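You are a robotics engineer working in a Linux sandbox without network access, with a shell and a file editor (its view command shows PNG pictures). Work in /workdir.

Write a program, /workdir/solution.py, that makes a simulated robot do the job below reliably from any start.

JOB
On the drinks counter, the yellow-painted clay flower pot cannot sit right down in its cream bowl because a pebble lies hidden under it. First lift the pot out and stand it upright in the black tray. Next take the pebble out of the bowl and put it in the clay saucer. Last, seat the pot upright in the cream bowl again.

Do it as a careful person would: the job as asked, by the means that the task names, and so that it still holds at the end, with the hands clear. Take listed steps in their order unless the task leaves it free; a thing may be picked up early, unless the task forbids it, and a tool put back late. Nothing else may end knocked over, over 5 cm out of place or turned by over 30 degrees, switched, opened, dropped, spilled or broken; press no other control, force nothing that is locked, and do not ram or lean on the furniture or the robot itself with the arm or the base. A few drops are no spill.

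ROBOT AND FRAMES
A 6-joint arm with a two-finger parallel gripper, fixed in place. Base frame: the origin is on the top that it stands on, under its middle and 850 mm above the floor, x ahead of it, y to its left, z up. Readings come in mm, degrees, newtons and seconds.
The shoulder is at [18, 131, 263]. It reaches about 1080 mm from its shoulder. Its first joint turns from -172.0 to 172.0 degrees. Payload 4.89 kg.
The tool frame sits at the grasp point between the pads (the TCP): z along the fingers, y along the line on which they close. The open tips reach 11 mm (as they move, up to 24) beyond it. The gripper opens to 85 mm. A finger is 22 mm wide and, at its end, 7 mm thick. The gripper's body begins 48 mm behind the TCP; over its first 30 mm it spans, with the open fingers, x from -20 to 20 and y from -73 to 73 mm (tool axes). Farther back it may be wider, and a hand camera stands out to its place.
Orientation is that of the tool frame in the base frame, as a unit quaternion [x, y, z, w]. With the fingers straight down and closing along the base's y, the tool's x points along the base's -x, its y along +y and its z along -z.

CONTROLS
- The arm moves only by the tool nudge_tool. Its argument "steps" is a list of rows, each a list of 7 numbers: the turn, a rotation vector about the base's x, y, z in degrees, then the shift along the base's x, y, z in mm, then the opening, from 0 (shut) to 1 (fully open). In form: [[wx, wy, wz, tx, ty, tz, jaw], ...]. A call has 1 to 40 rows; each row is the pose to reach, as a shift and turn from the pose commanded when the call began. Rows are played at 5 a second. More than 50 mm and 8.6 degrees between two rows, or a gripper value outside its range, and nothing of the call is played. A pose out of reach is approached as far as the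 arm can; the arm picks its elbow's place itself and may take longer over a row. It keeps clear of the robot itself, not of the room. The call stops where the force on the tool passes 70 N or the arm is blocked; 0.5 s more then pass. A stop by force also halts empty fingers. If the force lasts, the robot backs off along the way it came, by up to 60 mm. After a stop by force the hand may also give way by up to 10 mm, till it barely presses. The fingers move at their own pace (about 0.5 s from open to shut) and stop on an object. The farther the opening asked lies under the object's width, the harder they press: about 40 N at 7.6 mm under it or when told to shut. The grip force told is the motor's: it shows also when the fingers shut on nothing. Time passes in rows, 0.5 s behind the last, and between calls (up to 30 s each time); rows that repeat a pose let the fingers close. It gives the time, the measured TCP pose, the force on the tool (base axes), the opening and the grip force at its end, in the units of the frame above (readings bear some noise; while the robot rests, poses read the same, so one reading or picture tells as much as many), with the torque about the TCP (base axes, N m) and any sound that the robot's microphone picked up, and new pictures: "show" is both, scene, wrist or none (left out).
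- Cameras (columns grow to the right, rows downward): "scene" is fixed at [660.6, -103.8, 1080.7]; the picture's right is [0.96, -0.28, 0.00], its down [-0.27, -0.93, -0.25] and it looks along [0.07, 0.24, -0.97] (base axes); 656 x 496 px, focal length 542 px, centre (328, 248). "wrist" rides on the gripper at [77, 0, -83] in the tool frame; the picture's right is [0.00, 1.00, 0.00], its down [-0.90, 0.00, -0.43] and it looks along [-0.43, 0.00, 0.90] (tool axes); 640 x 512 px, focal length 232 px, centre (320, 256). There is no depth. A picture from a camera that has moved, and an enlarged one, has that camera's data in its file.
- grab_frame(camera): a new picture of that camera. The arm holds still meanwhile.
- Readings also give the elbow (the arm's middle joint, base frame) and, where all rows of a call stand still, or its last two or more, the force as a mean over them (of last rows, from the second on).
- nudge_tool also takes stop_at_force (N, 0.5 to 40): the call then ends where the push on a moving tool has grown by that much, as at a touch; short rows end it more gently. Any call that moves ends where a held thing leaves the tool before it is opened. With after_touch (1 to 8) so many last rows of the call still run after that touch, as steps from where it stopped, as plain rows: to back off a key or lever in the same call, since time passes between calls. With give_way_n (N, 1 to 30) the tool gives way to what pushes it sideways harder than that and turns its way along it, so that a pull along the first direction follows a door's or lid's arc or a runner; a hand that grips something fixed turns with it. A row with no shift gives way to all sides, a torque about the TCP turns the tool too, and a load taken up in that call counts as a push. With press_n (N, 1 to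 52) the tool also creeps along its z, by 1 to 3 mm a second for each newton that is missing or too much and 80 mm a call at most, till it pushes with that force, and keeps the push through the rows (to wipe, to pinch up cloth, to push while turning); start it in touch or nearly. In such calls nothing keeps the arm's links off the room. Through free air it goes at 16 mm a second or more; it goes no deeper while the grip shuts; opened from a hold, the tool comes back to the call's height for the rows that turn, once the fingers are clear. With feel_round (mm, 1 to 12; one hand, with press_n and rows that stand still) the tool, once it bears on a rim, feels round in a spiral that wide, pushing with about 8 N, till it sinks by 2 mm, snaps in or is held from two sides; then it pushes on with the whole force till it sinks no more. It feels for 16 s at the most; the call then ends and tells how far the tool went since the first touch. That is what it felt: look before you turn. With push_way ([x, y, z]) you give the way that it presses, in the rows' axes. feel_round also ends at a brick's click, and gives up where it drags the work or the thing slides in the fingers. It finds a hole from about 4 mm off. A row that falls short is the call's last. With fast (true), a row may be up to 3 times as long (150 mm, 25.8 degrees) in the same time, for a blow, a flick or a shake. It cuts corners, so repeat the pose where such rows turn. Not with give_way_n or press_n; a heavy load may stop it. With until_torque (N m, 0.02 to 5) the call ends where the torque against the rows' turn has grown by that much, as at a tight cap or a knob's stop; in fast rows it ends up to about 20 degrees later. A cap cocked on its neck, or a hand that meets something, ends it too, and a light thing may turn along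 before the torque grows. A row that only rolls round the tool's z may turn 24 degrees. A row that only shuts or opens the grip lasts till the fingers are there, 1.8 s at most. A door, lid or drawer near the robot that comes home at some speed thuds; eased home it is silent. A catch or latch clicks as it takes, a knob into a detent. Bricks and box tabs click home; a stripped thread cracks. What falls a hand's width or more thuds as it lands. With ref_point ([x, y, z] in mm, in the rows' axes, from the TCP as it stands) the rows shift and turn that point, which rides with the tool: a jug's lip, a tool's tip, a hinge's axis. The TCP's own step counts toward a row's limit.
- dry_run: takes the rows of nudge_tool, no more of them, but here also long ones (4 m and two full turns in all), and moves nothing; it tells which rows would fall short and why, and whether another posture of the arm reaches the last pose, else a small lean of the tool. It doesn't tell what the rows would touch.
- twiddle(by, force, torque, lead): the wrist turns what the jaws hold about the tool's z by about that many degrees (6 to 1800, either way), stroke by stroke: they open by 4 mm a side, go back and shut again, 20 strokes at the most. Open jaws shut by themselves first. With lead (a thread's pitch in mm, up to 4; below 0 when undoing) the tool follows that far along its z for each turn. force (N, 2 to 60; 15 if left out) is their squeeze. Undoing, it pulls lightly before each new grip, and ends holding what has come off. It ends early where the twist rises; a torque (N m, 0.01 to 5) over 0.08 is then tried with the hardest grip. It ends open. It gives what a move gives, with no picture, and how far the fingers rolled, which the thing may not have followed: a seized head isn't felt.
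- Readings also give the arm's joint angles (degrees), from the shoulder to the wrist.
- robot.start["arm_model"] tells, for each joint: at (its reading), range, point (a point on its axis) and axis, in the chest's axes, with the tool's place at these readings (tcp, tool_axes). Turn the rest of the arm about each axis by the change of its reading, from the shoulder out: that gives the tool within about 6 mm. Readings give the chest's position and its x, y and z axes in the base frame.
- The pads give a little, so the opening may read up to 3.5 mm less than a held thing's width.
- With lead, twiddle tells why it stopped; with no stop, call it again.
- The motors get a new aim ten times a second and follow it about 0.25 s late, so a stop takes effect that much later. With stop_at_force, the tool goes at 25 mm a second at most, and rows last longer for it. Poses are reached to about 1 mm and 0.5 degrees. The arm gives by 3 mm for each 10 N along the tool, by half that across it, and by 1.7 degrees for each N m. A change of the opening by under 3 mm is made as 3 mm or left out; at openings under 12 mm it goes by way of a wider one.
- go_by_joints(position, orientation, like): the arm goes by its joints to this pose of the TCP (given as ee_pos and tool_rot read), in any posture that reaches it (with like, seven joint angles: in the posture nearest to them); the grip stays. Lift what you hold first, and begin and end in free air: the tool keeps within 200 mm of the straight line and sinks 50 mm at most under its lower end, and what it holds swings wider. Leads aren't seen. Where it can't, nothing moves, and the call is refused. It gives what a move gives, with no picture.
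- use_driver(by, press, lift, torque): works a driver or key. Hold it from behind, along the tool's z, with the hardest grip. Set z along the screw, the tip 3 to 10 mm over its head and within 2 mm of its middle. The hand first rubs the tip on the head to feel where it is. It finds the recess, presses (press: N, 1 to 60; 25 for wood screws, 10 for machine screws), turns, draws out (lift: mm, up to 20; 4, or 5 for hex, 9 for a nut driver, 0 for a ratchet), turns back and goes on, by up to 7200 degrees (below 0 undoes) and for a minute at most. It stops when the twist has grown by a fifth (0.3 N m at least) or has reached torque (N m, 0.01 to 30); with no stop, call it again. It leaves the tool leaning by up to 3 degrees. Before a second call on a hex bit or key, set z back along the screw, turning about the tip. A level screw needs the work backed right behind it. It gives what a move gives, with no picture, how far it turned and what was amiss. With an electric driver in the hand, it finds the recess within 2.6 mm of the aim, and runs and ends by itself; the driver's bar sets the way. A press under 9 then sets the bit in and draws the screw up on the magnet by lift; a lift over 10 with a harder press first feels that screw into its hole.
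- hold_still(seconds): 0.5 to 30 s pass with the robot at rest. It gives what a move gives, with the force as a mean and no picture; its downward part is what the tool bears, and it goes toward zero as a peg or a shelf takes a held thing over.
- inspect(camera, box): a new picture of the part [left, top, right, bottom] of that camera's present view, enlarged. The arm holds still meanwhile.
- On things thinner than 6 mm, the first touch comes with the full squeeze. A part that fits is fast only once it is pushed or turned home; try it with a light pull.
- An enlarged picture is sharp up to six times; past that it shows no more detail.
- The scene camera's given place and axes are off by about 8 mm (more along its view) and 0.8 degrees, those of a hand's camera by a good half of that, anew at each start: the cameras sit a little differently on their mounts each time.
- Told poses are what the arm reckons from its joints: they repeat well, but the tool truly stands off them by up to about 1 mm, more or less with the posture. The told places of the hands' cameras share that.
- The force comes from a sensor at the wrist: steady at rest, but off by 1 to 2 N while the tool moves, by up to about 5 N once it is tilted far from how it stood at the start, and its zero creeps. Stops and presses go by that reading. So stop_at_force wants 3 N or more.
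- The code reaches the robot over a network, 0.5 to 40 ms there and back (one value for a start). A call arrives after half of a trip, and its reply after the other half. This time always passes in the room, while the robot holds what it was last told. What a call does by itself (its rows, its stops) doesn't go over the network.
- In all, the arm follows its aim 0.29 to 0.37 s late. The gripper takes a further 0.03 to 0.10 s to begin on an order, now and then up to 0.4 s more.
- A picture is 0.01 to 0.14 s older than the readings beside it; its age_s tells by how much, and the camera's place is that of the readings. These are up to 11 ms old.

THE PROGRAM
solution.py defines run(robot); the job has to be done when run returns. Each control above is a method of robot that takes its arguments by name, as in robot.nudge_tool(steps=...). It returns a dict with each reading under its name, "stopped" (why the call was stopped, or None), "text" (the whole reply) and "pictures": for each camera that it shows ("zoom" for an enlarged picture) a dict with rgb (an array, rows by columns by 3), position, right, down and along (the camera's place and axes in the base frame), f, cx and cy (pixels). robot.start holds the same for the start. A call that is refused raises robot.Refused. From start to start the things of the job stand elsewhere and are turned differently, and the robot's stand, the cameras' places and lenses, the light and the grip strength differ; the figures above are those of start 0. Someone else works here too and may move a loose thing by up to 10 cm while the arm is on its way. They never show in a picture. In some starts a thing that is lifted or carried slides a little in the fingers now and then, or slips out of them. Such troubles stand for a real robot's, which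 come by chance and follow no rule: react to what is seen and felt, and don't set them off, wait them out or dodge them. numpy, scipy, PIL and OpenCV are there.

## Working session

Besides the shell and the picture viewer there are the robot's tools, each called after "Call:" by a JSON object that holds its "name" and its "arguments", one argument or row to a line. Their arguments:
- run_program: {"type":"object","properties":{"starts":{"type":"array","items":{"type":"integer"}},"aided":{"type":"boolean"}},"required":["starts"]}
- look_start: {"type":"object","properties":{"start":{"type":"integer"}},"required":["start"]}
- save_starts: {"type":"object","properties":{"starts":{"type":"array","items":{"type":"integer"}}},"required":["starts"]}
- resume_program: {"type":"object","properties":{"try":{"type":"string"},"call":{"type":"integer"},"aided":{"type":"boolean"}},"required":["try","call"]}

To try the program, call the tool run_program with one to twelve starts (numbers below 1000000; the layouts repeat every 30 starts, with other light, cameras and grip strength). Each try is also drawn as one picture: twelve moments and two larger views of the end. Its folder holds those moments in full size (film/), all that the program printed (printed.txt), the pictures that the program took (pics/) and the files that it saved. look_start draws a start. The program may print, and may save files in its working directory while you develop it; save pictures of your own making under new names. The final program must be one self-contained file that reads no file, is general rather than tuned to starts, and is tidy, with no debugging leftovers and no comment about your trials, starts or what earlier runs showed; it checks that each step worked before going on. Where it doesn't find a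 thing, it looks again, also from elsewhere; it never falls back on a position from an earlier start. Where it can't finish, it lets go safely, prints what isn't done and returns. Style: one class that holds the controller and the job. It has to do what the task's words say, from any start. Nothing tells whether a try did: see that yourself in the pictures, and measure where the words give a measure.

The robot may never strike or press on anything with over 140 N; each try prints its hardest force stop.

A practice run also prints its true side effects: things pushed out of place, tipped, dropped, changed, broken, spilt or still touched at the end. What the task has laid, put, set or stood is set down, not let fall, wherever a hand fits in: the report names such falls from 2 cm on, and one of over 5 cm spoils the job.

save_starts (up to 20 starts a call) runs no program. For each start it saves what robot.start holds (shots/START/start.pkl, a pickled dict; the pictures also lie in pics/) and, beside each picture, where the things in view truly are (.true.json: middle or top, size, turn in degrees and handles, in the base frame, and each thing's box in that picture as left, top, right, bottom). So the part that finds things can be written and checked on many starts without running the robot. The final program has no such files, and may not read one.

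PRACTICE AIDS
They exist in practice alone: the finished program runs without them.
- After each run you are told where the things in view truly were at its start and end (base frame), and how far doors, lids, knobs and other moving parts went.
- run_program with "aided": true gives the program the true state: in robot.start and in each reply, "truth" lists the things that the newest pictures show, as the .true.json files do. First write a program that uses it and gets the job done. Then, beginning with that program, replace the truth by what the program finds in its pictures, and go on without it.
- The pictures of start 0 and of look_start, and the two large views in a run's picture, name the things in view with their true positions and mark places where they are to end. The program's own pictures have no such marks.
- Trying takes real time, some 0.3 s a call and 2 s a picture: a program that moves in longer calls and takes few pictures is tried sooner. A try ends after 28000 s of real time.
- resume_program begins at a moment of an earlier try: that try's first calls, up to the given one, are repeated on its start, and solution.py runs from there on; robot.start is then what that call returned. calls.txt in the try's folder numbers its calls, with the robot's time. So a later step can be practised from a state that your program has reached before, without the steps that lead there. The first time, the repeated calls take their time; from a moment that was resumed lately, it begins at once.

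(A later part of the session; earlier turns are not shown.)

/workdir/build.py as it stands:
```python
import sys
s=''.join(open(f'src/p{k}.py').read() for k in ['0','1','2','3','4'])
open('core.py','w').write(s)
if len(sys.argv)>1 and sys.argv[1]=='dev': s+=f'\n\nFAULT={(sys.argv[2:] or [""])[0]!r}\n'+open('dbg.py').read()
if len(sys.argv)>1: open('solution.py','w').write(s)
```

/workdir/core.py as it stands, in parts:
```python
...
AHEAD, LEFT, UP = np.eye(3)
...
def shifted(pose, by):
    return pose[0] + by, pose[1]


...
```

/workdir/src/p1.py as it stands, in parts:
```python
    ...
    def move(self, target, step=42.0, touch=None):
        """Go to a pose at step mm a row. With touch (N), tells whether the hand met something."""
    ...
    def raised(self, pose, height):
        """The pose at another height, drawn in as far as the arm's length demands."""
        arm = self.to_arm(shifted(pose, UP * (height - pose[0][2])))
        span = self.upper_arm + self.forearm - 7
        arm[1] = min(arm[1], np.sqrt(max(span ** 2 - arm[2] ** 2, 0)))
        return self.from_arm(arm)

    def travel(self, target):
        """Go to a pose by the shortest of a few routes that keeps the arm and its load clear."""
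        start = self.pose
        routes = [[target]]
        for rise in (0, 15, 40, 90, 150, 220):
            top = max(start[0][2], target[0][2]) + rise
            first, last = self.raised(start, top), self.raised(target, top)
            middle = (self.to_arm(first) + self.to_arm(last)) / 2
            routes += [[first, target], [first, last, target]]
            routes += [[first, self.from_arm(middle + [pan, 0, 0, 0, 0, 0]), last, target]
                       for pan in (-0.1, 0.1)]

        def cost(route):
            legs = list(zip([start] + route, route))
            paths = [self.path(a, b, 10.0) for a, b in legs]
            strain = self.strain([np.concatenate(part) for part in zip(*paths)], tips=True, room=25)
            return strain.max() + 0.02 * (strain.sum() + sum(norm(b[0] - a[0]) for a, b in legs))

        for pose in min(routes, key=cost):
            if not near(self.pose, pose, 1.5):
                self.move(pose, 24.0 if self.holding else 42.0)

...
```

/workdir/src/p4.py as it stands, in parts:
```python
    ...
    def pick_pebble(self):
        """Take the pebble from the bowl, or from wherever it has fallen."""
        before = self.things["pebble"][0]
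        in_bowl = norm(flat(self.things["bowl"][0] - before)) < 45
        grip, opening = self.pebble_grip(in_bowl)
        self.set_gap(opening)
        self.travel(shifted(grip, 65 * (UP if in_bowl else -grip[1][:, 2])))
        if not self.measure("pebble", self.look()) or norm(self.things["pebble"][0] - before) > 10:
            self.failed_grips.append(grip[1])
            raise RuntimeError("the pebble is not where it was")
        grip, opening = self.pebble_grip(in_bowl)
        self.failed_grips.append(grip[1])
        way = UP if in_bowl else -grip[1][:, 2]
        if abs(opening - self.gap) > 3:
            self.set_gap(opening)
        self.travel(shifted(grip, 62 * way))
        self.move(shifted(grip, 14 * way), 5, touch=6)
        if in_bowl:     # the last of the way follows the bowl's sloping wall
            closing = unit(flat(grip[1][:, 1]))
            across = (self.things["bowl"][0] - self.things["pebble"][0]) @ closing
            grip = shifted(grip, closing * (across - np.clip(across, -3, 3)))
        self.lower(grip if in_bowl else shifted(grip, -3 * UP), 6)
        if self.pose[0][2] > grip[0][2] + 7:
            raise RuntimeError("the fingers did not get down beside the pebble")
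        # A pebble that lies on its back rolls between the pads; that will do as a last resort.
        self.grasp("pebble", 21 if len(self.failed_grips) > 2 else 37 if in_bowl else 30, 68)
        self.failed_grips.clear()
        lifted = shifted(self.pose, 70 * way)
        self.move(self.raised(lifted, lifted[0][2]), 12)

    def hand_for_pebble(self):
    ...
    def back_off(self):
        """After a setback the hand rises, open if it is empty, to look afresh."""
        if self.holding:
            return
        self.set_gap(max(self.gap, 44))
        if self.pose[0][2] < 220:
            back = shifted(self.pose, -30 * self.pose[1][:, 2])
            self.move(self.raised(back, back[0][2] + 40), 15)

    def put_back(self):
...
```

```bash
cd /workdir && cat lg.sh; ./lg.sh 022_start47 56 100 | cut -c1-230
```

```text
#!/bin/bash
# lg.sh RUNDIRPREFIX from to
python3 - "$@" <<'P'
import sys,glob,re
d=glob.glob('runs/'+sys.argv[1])[0]; a,b=int(sys.argv[2]),int(sys.argv[3]); n=0
for l in open(d+'/log.txt'):
    m=re.match(r'\s*\[?(\d+)',l)
    if m: n=int(m[1])
    if a<=n<=b:
        l=re.sub(r"\['mean force.*|: the force on the tool changed.*",'',l.rstrip()).replace('stopped in row','STOP').replace('.0,',',').replace(', ',',')
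        print(re.sub(r' +',' ',l)[:200])
P
 [56] measure pebble w True [944.6 90. 45.4] yaw 15 ERR [-0.4 -1. 2.4] tilt 140 yaw -161.0 ev0.81,0.35,0.34 s1.00a1.00
57 pebble_in_saucer>examine 100.3 [941.3,126.6,138.9] F [-1.1,0.5,0.3] gap 60.0 0.0 q [29,-94]
 [58] measure pebble w True [943.8 88. 45.4] yaw 24 ERR [-1.2 -3. 2.4] tilt 140 yaw -161.0 s1.00a0.69 s1.00a0.58 s1.00a0.65 s1.00a0.94
 [58] measure bowl w True [786.8 78.4 90.5] ERR [ 0.8 -0.6] tilt 0 yaw -91.0 ev0.69,0.10 s0.69a0.91
 [58] measure saucer w True [1004.8 32.8 49.6] ERR [-1.2 -0.2] tilt 0 yaw 154.0 ev0.94,0.12,0.08 s0.90a1.00
59 pick_pebble>set_gap 102.3 [941.2,126.5,139.0] F [-1,0.6,0.6] gap 56.0 0.0 q [29,-94] 
60 pick_pebble 105.4 [935.5,88.3,138.8] F [0.2,1.3,-0.6] gap 56.0 0.1 q [16,-39]
61 pick_pebble 106.3 [945.6,86.7,126.4] F [-0.5,0.1,-0.7] gap 56.0 0.1 q [2,-39] ['out of reach,approached as far as the arm can: row 1 (row 1: joint 3 at its end (1 is at ']
!! Setback: the arm fell short of its aim
62 back_off>set_gap 107.8 [945.3,86.6,126.5] F [-0.4,0.1,-0.7] gap 56.0 0.1 q [2,-39] 
63 back_off 110.1 [925.6,87.5,196.4] F [-0.1,0.1,-1.3] gap 56.0 0.0 q [14,-39]
64 pebble_in_saucer>examine 113.3 [940.3,124.2,138.9] F [-0.5,-0.3,0.9] gap 56.0 0.0 q [30,-94]
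 [65] measure pebble w True [943.9 90.6 45.2] yaw 16 ERR [-1.1 -0.4 2.2] tilt 140 yaw -161.0 ev0.81,0.38,0.38 s1.00a0.98
 [65] measure bowl w True [786.4 78.7 90.5] ERR [ 0.4 -0.3] tilt 0 yaw -91.0 ev0.73 s0.71a0.91
 [65] measure saucer w True [1004.4 33.1 49.6] ERR [-1.6 0.1] tilt 0 yaw 154.0 ev0.94,0.12,0.11 s0.90a1.00
66 pick_pebble>set_gap 115.1 [940.3,124.1,139.0] F [-0.8,-0.1,0.7] gap 60.0 0.0 q [30,-94] 
67 pick_pebble 118.3 [948.9,95,117.9] F [-0.3,0.3,0.1] gap 60.0 0.1 q [16,-42]
 [68] measure pebble w True [945.6 90.6 45.1] yaw 12 ERR [ 0.6 -0.4 2.1] tilt 140 yaw -161.0 ev0.76,0.37,0.36 s1.00a0.96
69 pick_pebble 119.5 [950.8,94.3,115.2] F [-0.6,0.3,0.2] gap 60.0 0.1 q [14,-38]
70 pick_pebble 122.2 [947.8,92.1,67.3] F [-0.4,0.1,-0.2] gap 60.0 0.0 q [21,-38]
71 pick_pebble>lower 124.7 [946.9,91.5,57.1] F [-0.4,0.7,0.1] gap 60.0 0.2 q [22,-38] ['STOP 10
72 pick_pebble>lower 126.2 [946.6,91.2,55.6] F [-0.3,0.2,1.0] gap 60.0 0.1 q [23,-38] ['STOP 5
73 pick_pebble>grasp>set_gap 132.5 [950.4,92.9,61.7] F [-3.9,0.8,10.4] gap 31.5 43.6 q [27,-38] 
74 pick_pebble 135.0 [951.3,95.2,124.3] F [-0.9,-0.2,-3.1] gap 27.9 43.8 q [13,-38]
!! Setback: the arm fell short of its aim
75 put_pebble 136.2 [949.6,95.6,123.9] F [-0.6,0.2,-2.8] gap 27.9 43.8 q [15,-38]
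76 put_pebble 140.2 [1000.7,41.8,102.0] F [-1.8,-0.2,0.5] gap 27.9 43.8 q [16,-114]
 [77] measure saucer w False [1004.4 33.1 49.6] ERR [-61.6 -26.9] tilt 27 yaw -147.0 ev0.42,0.14 s0.65a0.42 s0.12a0.00 s0.67a0.00
78 put_pebble>examine 142.9 [958.6,106.2,211.2] F [-0.4,0.1,-1.2] gap 27.9 44.5 q [41,-120]
 [79] measure saucer w False [1004.4 33.1 49.6] ERR [-17.6 -96.9] tilt 35 yaw -141.0 ev0.24 s1.00a0.38 s0.75a0.14
 [80] measure saucer s False [1004.4 33.1 49.6] ERR [-17.6 -96.9] tilt 35 yaw -141.0 s0.50a0.62 s0.04a0.00 s0.02a0.00 s0.90a0.00
81 put_pebble>examine>find 146.6 [933.6,60.8,267.0] F [-0.4,0.6,-1.3] gap 27.9 44.1 q [45,-61]
82 put_pebble>examine>find 149.7 [910.6,30.2,317.2] F [0.5,0,-1.9] gap 27.9 43.1 q [46,-9]
 [83] measure saucer w False [1004.4 33.1 49.6] ERR [81.4 68.1] tilt 22 yaw 113.0 s0.08a0.00 s0.15a0.00 s0.15a0.00 s0.69a0.00
 [84] measure saucer s False [1004.4 33.1 49.6] ERR [81.4 68.1] tilt 22 yaw 113.0 s0.62a0.50 s0.00a0.00 s0.06a0.00 s0.40a0.21
85 put_pebble>examine>find 155.6 [463.9,196,328.5] F [0.1,-0.4,-3.0] gap 27.9 43.9 q [114,-17]
 [86] measure saucer w False [1004.4 33.1 49.6] ERR [ 507.4 -105.9] tilt 19 yaw 134.0 s0.06a0.00 s0.15a1.00 s0.06a0.00 s0.02a0.00
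 [87] measure saucer s False [1004.4 33.1 49.6] ERR [ 507.4 -105.9] tilt 19 yaw 134.0 s0.00a0.00 s0.00a0.00 s0.67a0.34 s1.00a0.00
88 put_pebble>examine>find 160.8 [816.4,26.5,328.3] F [-0.8,-0.1,-2.9] gap 27.9 43.8 q [58,-10]
 [89] measure saucer w False [1004.4 33.1 49.6] ERR [181.4 72.1] tilt 19 yaw 111.0 s0.15a0.57 s0.04a0.00 s0.08a0.00 s0.00a0.00
 [90] measure saucer s False [1004.4 33.1 49.6] ERR [181.4 72.1] tilt 19 yaw 111.0 s0.54a0.46 s0.00a0.00 s0.06a0.00 s0.81a0.00
91 put_pebble>examine>find 166.1 [416.9,12.5,329.3] F [0.1,0.3,-3.4] gap 27.9 43.9 q [124,-22]
 [92] measure saucer w False [1004.4 33.1 49.6] ERR [580.4 87.1] tilt 19 yaw 111.0 s0.15a0.00 s0.15a0.86 s0.21a0.00 s0.00a0.00
 [93] measure saucer s False [1004.4 33.1 49.6] ERR [580.4 87.1] tilt 19 yaw 111.0 s0.00a0.00 s0.73a0.54 s0.00a0.00 s1.00a0.00
!! Setback: the saucer is not to be seen
94 put_pebble 170.5 [718.7,-20.9,209.0] F [-1.3,0,-1.6] gap 27.9 43.9 q [93,-70]
95 put_pebble 174.2 [1001.1,42.1,101.2] F [-1.8,-0.6,2.0] gap 27.9 44.6 q [15,-114]
 [96] measure saucer w False [1004.4 33.1 49.6] ERR [-61.6 -26.9] tilt 26 yaw -147.0 ev0.43,0.15 s0.62a0.40 s0.12a0.00 s0.69a0.00
97 put_pebble>examine 176.9 [958,106.7,211.9] F [-0.9,0.6,-1.3] gap 27.9 44.0 q [41,-120]
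 [98] measure saucer w False [1004.4 33.1 49.6] ERR [-17.6 -96.9] tilt 35 yaw -141.0 ev0.19 s1.00a0.38 s0.77a0.11
 [99] measure saucer s False [1004.4 33.1 49.6] ERR [-17.6 -96.9] tilt 35 yaw -141.0 s0.02a0.00 s0.52a0.60 s0.04a0.00 s0.92a0.00
100 put_pebble>examine>find 180.5 [933.4,60.9,266.7] F [-0.6,0.8,-1.3] gap 27.9 44.0 q [45,-61]
```

```bash
cd /workdir && python3 - <<'E'
s=open('src/p1.py').read()
old='''    def travel(self, target):
'''
new='''    def withdrawn(self, pose, by):
        """The pose shifted, and drawn in as far as the arm's length demands."""
        return self.raised(shifted(pose, by), pose[0][2] + by[2])

    def travel(self, target):
'''
assert old in s; s=s.replace(old,new)
open('src/p1.py','w').write(s)
s=open('src/p4.py').read()
for old,new in [
('self.travel(shifted(grip, 65 * (UP if in_bowl else -grip[1][:, 2])))','self.travel(self.withdrawn(grip, 65 * (UP if in_bowl else -grip[1][:, 2])))'),
('self.travel(shifted(grip, 62 * way))','self.travel(self.withdrawn(grip, 62 * way))'),
('''        lifted = shifted(self.pose, 70 * way)
        self.move(self.raised(lifted, lifted[0][2]), 12)
''','''        self.move(self.withdrawn(self.pose, 70 * way), 12)
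'''),
('''            back = shifted(self.pose, -30 * self.pose[1][:, 2])
            self.move(self.raised(back, back[0][2] + 40), 15)
''','''            self.move(self.withdrawn(self.pose, 40 * UP - 30 * self.pose[1][:, 2]), 15)
''')]:
    assert old in s, old; s=s.replace(old,new)
open('src/p4.py','w').write(s)
E
python3 build.py dev B; cat dbg.py | head -80
```

```text
import pickle as _pk, traceback as _tb, time as _tm
class _Proxy:
    def __init__(s, robot):
        s.r=robot; s.start=robot.start; s.Refused=robot.Refused; s.n=0; s.log=open('log.txt','w'); s.rec=open('rec.pkl','wb'); s.T={}
        s.keep(robot.start); s.job=None; _pk.dump({k:v for k,v in robot.start.items() if k!='pictures'},open('start.pkl','wb'))
    def P(s,*a): print(*a,file=s.log,flush=True)
    def keep(s,r):
        for t in r.get('truth',[]) or []: s.T[t['name'].split()[-1]]=t
    def __getattr__(s,name):
        def f(**k):
            r=getattr(s.r,name)(**k); s.n+=1; s.keep(r)
            who='>'.join(x.name for x in _tb.extract_stack() if x.name not in ('f','g','run','<module>','_run_code','_run_module_as_main','achieve','<lambda>','note','<genexpr>','nudge','move','travel','look'))
            J=s.job
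            _pk.dump(dict(n=s.n,name=name,who=who,args=k,reply={a:b for a,b in r.items() if a not in('pictures','text')},things=dict(J.things),errors=dict(J.camera_errors),holding=J.holding,in_hand=J.in_hand,T=dict(s.T)),s.rec); s.rec.flush()
            if name!='grab_frame':
                extra=[l for l in r['text'].split('\n') if l.split(':')[0] not in ('clock','ee_pos','tool_rot','contact_force','moment','finger_gap','gripper_force','joint angles','elbow','chest position','chest axes',"joints allow a turn about the tool's z of")]
                s.P(s.n,who,r.get('clock'),r.get('ee_pos'),'F',r.get('contact_force'),'gap',r.get('finger_gap'),r.get('gripper_force'),'q',[round(r['joint angles'][i]) for i in (3,6)] if 'joint angles' in r else '',[e[:90] for e in extra] or '')
            return r
        return f
def run(robot):
    np.set_printoptions(precision=1,suppress=True,linewidth=200)
    p=_Proxy(robot); J=Job(p); p.job=J
    def err(name):
        if name not in J.things: return ''
        pos,R=J.things[name]; t=p.T.get({'kettle':'base'}.get(name,name)); c=place(J.things[name],[0,0,-53.5]) if name=='pot' else pos
        o=f'{c}'
        if name=='pot': o+=f' lean {angle(R[:,2],UP):.1f}'
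        if name in('tray','pebble','kettle'): o+=f' yaw {np.degrees(np.arctan2(R[1,0],R[0,0])):.0f}'
        if t: o+=f" ERR {(c-t['centre'])[:3 if name in ('pot','pebble') else 2]} tilt {t['tilt']} yaw {t['yaw']}"
        return o
    def wrap(fn,name=None):
        old=getattr(J,fn)
        def g(*a,**k):
            J._last=[]
            r=old(*a,**k); n=name or a[0]
            cam=[x['camera'][0] for x in a if isinstance(x,dict)]
            p.P(f'   [{p.n}]',fn,n,*cam,r if isinstance(r,bool) else '',err(n),*J._last[-4:], J.in_hand[0] if fn=='measure_held_pot' else '', (J.camera_errors if fn=='measure_kettle' else '')); return r
        setattr(J,fn,g)
    oldfit=J.fit; olds=J.search; J._last=[]
    def g(*a,**k):
        r=oldfit(*a,**k); J._last.append(f's{r[2].min():.2f}a{r[3].min():.2f}'); return r
    J.fit=g
    def g(*a,**k):
        r=olds(*a,**k); J._last.append('ev'+','.join(f'{x[0]:.2f}' for x in r)); return r
    J.search=g
    wrap('measure'); wrap('measure_held_pot','pot'); wrap('fit_pot','pot'); wrap('measure_kettle','kettle')
    import builtins
    globals()['print']=lambda *a,**k: (builtins.print(*a,**k), None if 'file' in k else p.P('!!',*a))
    Job.run.__globals__['print']=globals()['print']
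    rng=np.random.default_rng(int(robot.start['pictures']['scene']['rgb'].sum()))
    cnt=collections.Counter()
    def before(fn,act):
        old=getattr(J,fn)
        def g(*a,**k):
            cnt[fn]+=1; act(cnt[fn],*a); return old(*a,**k)
        setattr(J,fn,g)
    def fake(*names):
        for _ in range(200):
            a=rng.uniform(0,6.3); d=rng.uniform(40,100)*np.array([np.cos(a),np.sin(a),0]); c=J.things[names[0]][0]+d
            if all(norm(flat(c-q[0]))>(160 if k in('tray','kettle') or 'tray' in names else 140) for k,q in J.things.items() if k not in names and k!=J.holding and norm(flat(q[0]-J.things[names[0]][0]))>60) and norm(flat(c-J.shoulder))<1090: break
        else: return
        for k in names:
            if k in J.things: J.things[k]=shifted(J.things[k],d)
        p.P('   FAKE MOVE',names,d)
    once=set()
    def first(key):
        r=key not in once; once.add(key); return r
    if 'A' in FAULT:
        before('pick_pot',lambda n: first(('pp','bowl' in J.things)) and fake('pot',*(['tray'] if 'bowl' in J.things else [])))
        before('put_pot',lambda n,name: first(name) and fake(name))
        before('pick_pebble',lambda n: n==1 and fake('bowl','pebble'))
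        before('put_pebble',lambda n: n==1 and fake('saucer'))
    def drop(name):
        J.holding=None; J.set_gap(60); J.gap_=0; p.P('   FAKE DROP',name); raise RuntimeError('fake slip')
    if 'B' in FAULT:
        def act(n):
            if n>1: return
            b,s_=J.things['bowl'][0],J.things['saucer'][0]; u=unit(flat(s_-b)); side=np.cross(UP,u)
            spot=flat(b)+rng.uniform(80,115)*u+rng.uniform(-60,60)*side
            J.move(J.raised(J.pose,135)); J.move(J.raised((spot,J.pose[1]),135)); drop('pebble')
```

Call:
{"name": "run_program", "arguments": {
  "starts": [47,77],
  "aided": true
}}

```text
start 47: the program ran to its end; ended at 186 s after 105 calls; force stops 0; side effects: none; picture: runs/023_start47/film.png
truly, at the start (base frame, mm): painted flower pot middle [768.0, 79.0, 107.0], turned -89.0 degrees; soil block tray middle [509.0, 74.0, 43.0], turned 107.0 degrees; large clay saucer middle [1003.0, 35.0, 41.0], turned 154.0 degrees; snack bowl middle [787.0, 80.0, 61.0], turned -90.0 degrees; patio heater dial middle [645.0, -445.0, 425.0], turned to -0.0 degrees (shut 0.0, open 140.0); kettle lid middle [755.0, -211.0, 245.0], turned to -0.0 degrees (shut 0.0, open 82.0); festoon dimmer dial middle [755.0, -445.0, 425.0], turned to -0.0 degrees (shut 0.0, open 140.0); kettle middle [727.0, -210.0, 144.0], turned -180.0 degrees; kettle switch middle [703.0, -113.0, 68.0], turned to 0.0 degrees (shut 0.0, open 14.0); kettle base middle [758.0, -210.0, 42.0], turned 180.0 degrees
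truly, at the end (base frame, mm): painted flower pot middle [783.0, 79.0, 88.0], turned -94.0 degrees; soil block tray middle [509.0, 74.0, 43.0], turned 107.0 degrees; painted pebble middle [998.0, 33.0, 48.0], turned -70.0 degrees; large clay saucer middle [1003.0, 35.0, 41.0], turned 154.0 degrees; snack bowl middle [784.0, 79.0, 61.0], turned -92.0 degrees; popcorn maker switch middle [1064.0, -204.0, 163.0], turned to -0.0 degrees (shut 0.0, open 44.0); kettle lid middle [755.0, -211.0, 245.0], turned to -0.0 degrees (shut 0.0, open 82.0); kettle switch middle [703.0, -113.0, 68.0], turned to 0.0 degrees (shut 0.0, open 14.0); kettle middle [727.0, -210.0, 144.0], turned -180.0 degrees; kettle base middle [758.0, -210.0, 42.0], turned 180.0 degrees
truly, parts that move: patio heater dial turns from 0 (shut) to 140 (open) degrees: -0 at the start, -0 to -0 on the way, -0 at the end; kettle lid turns from 0 (shut) to 82 (open) degrees: -0 at the start, -0 to -0 on the way, -0 at the end; festoon dimmer dial turns from 0 (shut) to 140 (open) degrees: -0 at the start, -0 to -0 on the way, -0 at the end; kettle switch turns from 0 (shut) to 14 (open) degrees: 0 at the start, 0 to 0 on the way, 0 at the end; drink mats drawer slides from 0 (shut) to 330 (open) mm: 0 at the start, 0 to 0 on the way, 0 at the end; popcorn maker switch turns from 0 (shut) to 44 (open) degrees: -0 at the start, -0 to -0 on the way, -0 at the end
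Setback: fake slip
Done: the pebble lies in the saucer and the pot sits upright in the bowl.

start 77: the program ran to its end; ended at 245 s after 135 calls; force stops 0; side effects: bench pebble tipped; bench pebble was dropped, not set down; painted pebble was let fall 5 cm into its place; picture: runs/023_start77/film.png
truly, at the start (base frame, mm): painted flower pot middle [768.0, 79.0, 107.0], turned -89.0 degrees; soil block tray middle [509.0, 74.0, 43.0], turned 107.0 degrees; large clay saucer middle [1003.0, 35.0, 41.0], turned 154.0 degrees; snack bowl middle [787.0, 80.0, 61.0], turned -90.0 degrees; kettle lid middle [754.0, -211.0, 245.0], turned to -0.0 degrees (shut 0.0, open 82.0); kettle middle [726.0, -210.0, 144.0], turned 180.0 degrees; patio heater dial middle [645.0, -445.0, 425.0], turned to -0.0 degrees (shut 0.0, open 140.0); kettle switch middle [702.0, -114.0, 68.0], turned to 0.0 degrees (shut 0.0, open 14.0); kettle base middle [758.0, -210.0, 42.0], turned 180.0 degrees
truly, at the end (base frame, mm): painted flower pot middle [507.0, 73.0, 87.0], turned -91.0 degrees; soil block tray middle [509.0, 74.0, 43.0], turned 107.0 degrees; painted pebble middle [851.0, 88.0, 41.0], turned -129.0 degrees; large clay saucer middle [1008.0, 29.0, 41.0], turned 154.0 degrees; snack bowl middle [774.0, 80.0, 61.0], turned -88.0 degrees; kettle lid middle [754.0, -211.0, 245.0], turned to -0.0 degrees (shut 0.0, open 82.0); kettle switch middle [702.0, -114.0, 68.0], turned to 0.0 degrees (shut 0.0, open 14.0); kettle middle [726.0, -210.0, 144.0], turned 180.0 degrees; kettle base middle [758.0, -210.0, 42.0], turned 180.0 degrees
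truly, parts that move: kettle lid turns from 0 (shut) to 82 (open) degrees: -0 at the start, -0 to -0 on the way, -0 at the end; patio heater dial turns from 0 (shut) to 140 (open) degrees: -0 at the start, -0 to -0 on the way, -0 at the end; kettle switch turns from 0 (shut) to 14 (open) degrees: 0 at the start, 0 to 0 on the way, 0 at the end; drink mats drawer slides from 0 (shut) to 330 (open) mm: 0 at the start, 0 to 0 on the way, 0 at the end; popcorn maker switch turns from 0 (shut) to 44 (open) degrees: -0 at the start, -0 to -0 on the way, -0 at the end
Setback: fake slip
Setback: stopped in row 9: the held thing left the tool; the commanded pose is now the measured one
Setback: the pebble slipped out of the fingers
Setback: the pebble is not where it was
Setback: the pebble is not where it was
Setback: the pebble is not where it was
Setback: the pebble is not where it was
Setback: the pebble is not where it was
Setback: the pebble slipped out of the fingers
Setback: the pebble is not where it was
Not done: put the pebble in the saucer; seat the pot in the bowl; see that the pebble is still in the saucer
```

```bash
cd /workdir && ./lg.sh 023_start77 50 135 | grep -v "measure bowl\|measure saucer" | cut -c1-190
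```

```text
50 act 86.0 [786.3,80.2,135.2] F [0.1,0.5,-1.2] gap 40.7 39.6 q [79,-95]
51 act 87.8 [888.3,116.4,134.5] F [-0.1,0.8,-0.7] gap 40.0 39.5 q [51,-92]
52 act>drop>set_gap 89.4 [888.2,116.3,134.5] F [-0.2,0.5,0.0] gap 60.3 0.0 q [51,-92] 
 FAKE DROP pebble
!! Setback: fake slip
53 back_off>set_gap 90.8 [888.2,116.3,134.5] F [-0.5,0.5,0.0] gap 60.3 0.0 q [51,-92] 
54 back_off 93.0 [888.2,118.8,204.5] F [0,-0.1,-1.1] gap 60.3 0.0 q [46,-92]
55 pebble_in_saucer>examine 94.1 [883.5,151.8,215.2] F [0.3,-0.2,-0.6] gap 60.3 0.0 q [46,-94]
 [56] measure pebble w True [956.4 102.1 45.5] yaw 53 ERR [ 0.4 -0.9 4.5] tilt 157 yaw -127.0 ev0.93,0.35,0.33 s1.00a0.96
57 pebble_in_saucer>examine 96.2 [951.7,138.3,137.8] F [0.3,0.6,0.5] gap 60.3 0.1 q [22,-94]
 [58] measure pebble w True [956.3 103.3 45.3] yaw 52 ERR [0.3 0.3 4.3] tilt 157 yaw -127.0 ev0.86,0.38,0.38 s1.00a1.00
59 pick_pebble>set_gap 98.1 [951.7,138.5,138.1] F [0.1,0.9,0.4] gap 75.1 0.1 q [22,-94] 
60 pick_pebble 100.2 [952.9,108.5,115.6] F [0.5,0.6,-0.4] gap 75.1 0.1 q [33,-124]
 [61] measure pebble w True [955.5 102.9 45.3] yaw 49 ERR [-0.5 -0.1 4.3] tilt 157 yaw -127.0 ev0.86,0.38,0.38 s1.00a0.96
62 pick_pebble 101.4 [952.8,108.5,111.7] F [0.5,0.4,0.0] gap 75.1 0.1 q [31,-122]
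63 pick_pebble 104.0 [954.6,104,64.6] F [0.2,0.3,-0.1] gap 75.1 0.1 q [33,-122]
64 pick_pebble>lower 107.0 [954.1,104.1,46.8] F [0.6,0.2,-0.5] gap 75.1 0.1 q [34,-122]
65 pick_pebble>grasp>set_gap 108.8 [954.5,104.3,51.8] F [-3.1,0.4,8.7] gap 54.4 40.3 q [34,-122] 
66 pick_pebble 111.4 [951.7,109,117.2] F [0.4,-0.4,-0.5] gap 18.1 3.4 q [33,-122] ['STOP 9: the held thing left the tool; the commanded pose is now the measured one']
!! Setback: STOP 9: the held thing left the tool; the commanded pose is now the measured one
67 put_pebble>put_back 113.4 [951.4,108.7,162.0] F [0,0.5,-0.3] gap 11.5 0.0 q [29,-122]
!! Setback: the pebble slipped out of the fingers
68 back_off>set_gap 115.0 [951.4,108.7,162.0] F [-0.1,0.3,-0.5] gap 43.7 0.1 q [29,-122] 
69 back_off 117.2 [950.1,111.1,232.2] F [0,0.6,-0.9] gap 43.7 0.2 q [20,-121]
70 pebble_in_saucer>examine 118.3 [938.3,141.1,248.3] F [0.3,0.3,-0.2] gap 43.7 0.1 q [23,-109]
 [71] measure pebble w True [862.5 99.9 45.5] yaw 84 ERR [ 2.5 -1.1 4.5] tilt 154 yaw -96.0 ev0.99,0.35,0.35 s1.00a1.00
72 pebble_in_saucer>examine 120.5 [859.9,120.2,144.3] F [0.9,0.9,-0.1] gap 43.7 0.0 q [60,-98]
 [73] measure pebble w True [861.4 100.1 45.4] yaw 89 ERR [ 1.4 -0.9 4.4] tilt 154 yaw -96.0 s0.27a0.00 s0.23a0.00 s0.12a1.00 s1.00a0.77
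74 pick_pebble>set_gap 122.7 [859.9,120.1,144.0] F [0.8,0.8,-0.4] gap 75.5 0.0 q [60,-98] 
75 pick_pebble 126.5 [870.1,101.9,143.9] F [-0.8,-1,-0.9] gap 75.5 0.0 q [14,-18]
76 pick_pebble 127.5 [874.3,102,114.9] F [-0.8,-0.2,-0.3] gap 75.5 0.0 q [15,-17]
 [77] measure pebble w False [861.4 100.1 45.4] yaw 89 ERR [ 1.4 -0.9 4.4] tilt 154 yaw -96.0 s1.00a0.35 s1.00a0.29 s1.00a0.52 s1.00a0.50
!! Setback: the pebble is not where it was
78 back_off>set_gap 129.3 [874.3,101.9,114.6] F [-0.8,-0.5,-0.4] gap 75.5 0.1 q [15,-17] 
79 back_off 131.5 [861.5,102.9,182.3] F [-0.9,-1,-1.3] gap 75.5 0.0 q [15,-17]
80 pebble_in_saucer>examine 135.8 [847.4,134,139.5] F [0.1,0.1,0.0] gap 75.5 0.1 q [65,-110]
 [81] measure pebble w True [863.2 101.2 45.3] yaw 93 ERR [3.2 0.2 4.3] tilt 154 yaw -96.0 s1.00a0.54 s1.00a0.25 s1.00a0.77 s1.00a0.77
82 pick_pebble>set_gap 137.6 [847.2,134.2,139.4] F [-0.3,0,-0.1] gap 72.9 0.1 q [65,-110] 
83 pick_pebble 141.3 [859.2,117.7,139.3] F [-0.8,-0.5,-0.7] gap 72.9 0.0 q [15,-28]
84 pick_pebble 142.2 [863.5,118.2,112.4] F [0.1,-0.1,-0.1] gap 72.9 0.1 q [15,-28]
 [85] measure pebble w False [863.2 101.2 45.3] yaw 93 ERR [3.2 0.2 4.3] tilt 154 yaw -96.0 s1.00a0.29 s1.00a0.29 s1.00a0.60 s1.00a0.52
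!! Setback: the pebble is not where it was
86 back_off>set_gap 143.9 [863.4,118.4,111.7] F [-0.3,-0.7,-0.6] gap 72.9 0.1 q [15,-28] 
87 back_off 146.1 [850.6,123.7,179.1] F [0,-0.2,-1.5] gap 72.9 0.1 q [15,-28]
88 pebble_in_saucer>examine 149.8 [849.4,134.9,139.1] F [0.5,0.7,0.1] gap 72.9 0.1 q [65,-110]
 [89] measure pebble w True [861.4 100.9 45.3] yaw 87 ERR [ 1.4 -0.1 4.3] tilt 154 yaw -96.0 s1.00a0.50 s1.00a0.35 s1.00a0.67 s1.00a0.79
90 pick_pebble>set_gap 151.6 [849.4,134.9,138.9] F [0.7,0.7,0.0] gap 75.5 0.1 q [65,-110] 
91 pick_pebble 156.1 [869.3,115.9,138.5] F [-0.6,-0.1,-0.6] gap 75.5 0.0 q [14,-1]
92 pick_pebble 156.9 [873.1,115.3,115.0] F [-0.5,-0.3,-0.4] gap 75.5 0.0 q [16,-1]
 [93] measure pebble w False [861.4 100.9 45.3] yaw 87 ERR [ 1.4 -0.1 4.3] tilt 154 yaw -96.0 s1.00a0.33 s1.00a0.52 s1.00a0.52 s1.00a0.52
!! Setback: the pebble is not where it was
94 back_off>set_gap 158.6 [873.1,115.5,114.7] F [-0.9,0.1,-0.9] gap 75.5 0.0 q [16,-1] 
95 back_off 160.8 [861,120,182.5] F [-0.1,-0.3,-1.4] gap 75.5 0.0 q [15,-1]
96 pebble_in_saucer>examine 165.3 [846.6,135.1,138.5] F [0.1,0.6,-0.3] gap 75.5 0.0 q [66,-110]
 [97] measure pebble w True [862.8 101.5 45.3] yaw 93 ERR [2.8 0.5 4.3] tilt 154 yaw -96.0 s1.00a0.58 s1.00a0.33 s1.00a0.75 s1.00a0.79
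98 pick_pebble>set_gap 167.2 [846.7,135.1,138.4] F [0.3,0.6,-0.3] gap 75.5 0.1 q [66,-110] 
99 pick_pebble 172.1 [859.5,90.1,138.2] F [-0.9,-0.4,-0.8] gap 75.5 0.0 q [16,-3]
100 pick_pebble 172.9 [863.1,89,112.6] F [-0.1,-0.8,-0.8] gap 75.5 0.1 q [15,-3]
 [101] measure pebble w False [862.8 101.5 45.3] yaw 93 ERR [2.8 0.5 4.3] tilt 154 yaw -96.0 s1.00a0.38 s1.00a0.31 s1.00a0.46 s1.00a0.48
!! Setback: the pebble is not where it was
102 back_off>set_gap 174.6 [863.1,89.3,112.2] F [-0.7,-0.7,-0.9] gap 75.5 0.1 q [15,-3] 
103 back_off 176.8 [851.7,85.9,178.6] F [-0.2,-0.5,-1.0] gap 75.5 0.1 q [15,-3]
104 pebble_in_saucer>examine 181.7 [849.4,135.4,139.2] F [0,0.2,-0.2] gap 75.5 0.1 q [65,-110]
 [105] measure pebble w True [863.9 103.5 45.2] yaw 107 ERR [3.9 2.5 4.2] tilt 154 yaw -96.0 s1.00a0.83 s1.00a0.42 s1.00a0.29 s1.00a0.81
106 pick_pebble>set_gap 183.6 [849.3,135.4,139.1] F [0.2,0.7,-0.3] gap 75.5 0.1 q [65,-110] 
107 pick_pebble 187.4 [870.4,121.1,139.4] F [0,0.6,-1.0] gap 75.5 0.2 q [47,-20]
108 pick_pebble 188.2 [871.6,121.9,117.0] F [-0.3,0.3,-0.4] gap 75.5 0.0 q [47,-20]
 [109] measure pebble w False [863.9 103.5 45.2] yaw 107 ERR [3.9 2.5 4.2] tilt 154 yaw -96.0 s0.00a0.00 s0.00a0.00 s0.00a0.00 s1.00a0.40
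!! Setback: the pebble is not where it was
110 back_off>set_gap 189.9 [871.6,121.9,117.1] F [-0.3,0.4,-0.6] gap 75.5 0.1 q [47,-20] 
111 back_off 192.1 [874.1,128.6,186.2] F [-0.2,0.3,-0.7] gap 75.5 0.1 q [41,-20]
112 pebble_in_saucer>examine 195.6 [861.5,123.7,143.5] F [0,0.7,-0.1] gap 75.5 0.1 q [59,-98]
 [113] measure pebble w True [861.2 100.6 45.1] yaw 89 ERR [ 1.2 -0.4 4.1] tilt 154 yaw -96.0 s0.40a0.21 s0.33a0.00 s0.44a0.00 s1.00a0.77
114 pick_pebble>set_gap 197.5 [861.4,123.8,143.5] F [-0.1,0.6,0.0] gap 75.5 0.1 q [59,-97] 
115 pick_pebble 202.5 [866.9,112.1,143.3] F [-0.3,0.1,-0.6] gap 75.5 0.2 q [42,37]
116 pick_pebble 207.1 [869.5,102.4,144.3] F [-0.2,-0.8,-1.0] gap 75.5 0.1 q [15,163]
117 pick_pebble 207.9 [874.8,102.4,114.6] F [-0.4,-0.3,-1.3] gap 75.5 0.2 q [15,163]
 [118] measure pebble w True [862.1 100.1 45.5] yaw -108 ERR [ 2.1 -0.9 4.5] tilt 154 yaw -96.0 s1.00a0.75 s1.00a0.71 s1.00a0.79 s1.00a0.96
119 pick_pebble>set_gap 210.0 [874.7,102.4,114.2] F [-0.4,-0.8,-1.3] gap 68.8 0.1 q [15,163] 
120 pick_pebble 211.0 [873.6,104.6,113.8] F [-0.3,-0.8,-1.1] gap 68.8 0.0 q [16,156]
121 pick_pebble 213.6 [872.8,101.8,68.9] F [-0.3,-0.2,-0.5] gap 68.8 0.0 q [21,156]
122 pick_pebble>lower 216.8 [867.5,101.3,53.1] F [0.1,-0.5,-0.8] gap 68.8 0.1 q [25,156]
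123 pick_pebble>grasp>set_gap 218.4 [869.4,100.9,58.0] F [3.1,-0.6,8.7] gap 49.2 37.4 q [25,156] 
124 pick_pebble 219.9 [869.1,103.1,74.2] F [-0.1,-0.1,1.1] gap 11.8 0.1 q [23,156] ['STOP 4: the held thing left the tool; the commanded pose is now the measured one']
!! Setback: the pebble slipped out of the fingers
125 back_off>set_gap 221.5 [869,103,73.8] F [-1,-0.8,-1.1] gap 44.0 0.1 q [23,156] 
126 back_off 223.7 [869.5,104.2,142.2] F [-0.5,-0.3,-1.7] gap 44.0 0.0 q [15,156]
127 pebble_in_saucer>examine 228.4 [864.1,121.5,148.2] F [-0.3,-0.4,-0.1] gap 44.0 0.1 q [43,29]
128 pebble_in_saucer>examine 233.0 [858,138.1,155.5] F [0.3,0.3,-0.7] gap 44.0 0.1 q [59,-94]
 [129] measure pebble w True [857.1 85.9 45.3] yaw 74 ERR [ 6.1 -2.1 4.3] tilt 154 yaw -129.0 s1.00a0.71 s1.00a0.52 s1.00a0.44 s1.00a0.71
130 pick_pebble>set_gap 235.0 [858.1,138.1,155.3] F [0.3,0.4,-1.0] gap 75.1 0.0 q [59,-94] 
131 pick_pebble 239.1 [878.7,87.4,112.8] F [-0.6,-0.8,-0.7] gap 75.1 0.1 q [16,-4]
 [132] measure pebble w False [857.1 85.9 45.3] yaw 74 ERR [ 6.1 -2.1 4.3] tilt 154 yaw -129.0 s0.40a0.32 s0.40a0.32 s0.17a0.00 s1.00a0.50
!! Setback: the pebble is not where it was
133 back_off>set_gap 240.9 [878.7,87.5,112.8] F [-0.8,-0.6,-0.4] gap 75.1 0.1 q [16,-4] 
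134 back_off 243.1 [867.3,88.7,181.4] F [-0.7,-0.7,-1.2] gap 75.1 0.1 q [14,-4]
135 245.2 [821.9,91,319.4] F [-0.7,-0.6,-1.4] gap 75.1 0.0 q [15,-5]
!! Not done: put the pebble in the saucer; seat the pot in the bowl; see that the pebble is still in the saucer
```

```bash
cd /workdir && python3 build.py final && awk 'length>100' solution.py; python3 -m pyflakes solution.py 2>&1 | head; python3 -c "
import ast,re
s=open('solution.py').read(); t=ast.parse(s)
names=[n.name for n in ast.walk(t) if isinstance(n,ast.FunctionDef)]+[x.id for n in t.body if isinstance(n,ast.Assign) for tg in n.targets for x in ast.walk(tg) if isinstance(x,ast.Name)]
print([n for n in names if len(re.findall(r'\b'+n+r'\b',s))<2]); print([n.name for n in t.body if isinstance(n,ast.ClassDef)])
"; grep -n -i "truth\|open(\|trial\|start [0-9]\|debug" solution.py; wc -l solution.py; md5sum solution.py; cp solution.py my/final_v1.py
```

```text
python3.13: No module named pyflakes
['__init__']
['Job']
1105 solution.py
22113bd2c8d05a5e457f88a237f3ceaf  solution.py
```

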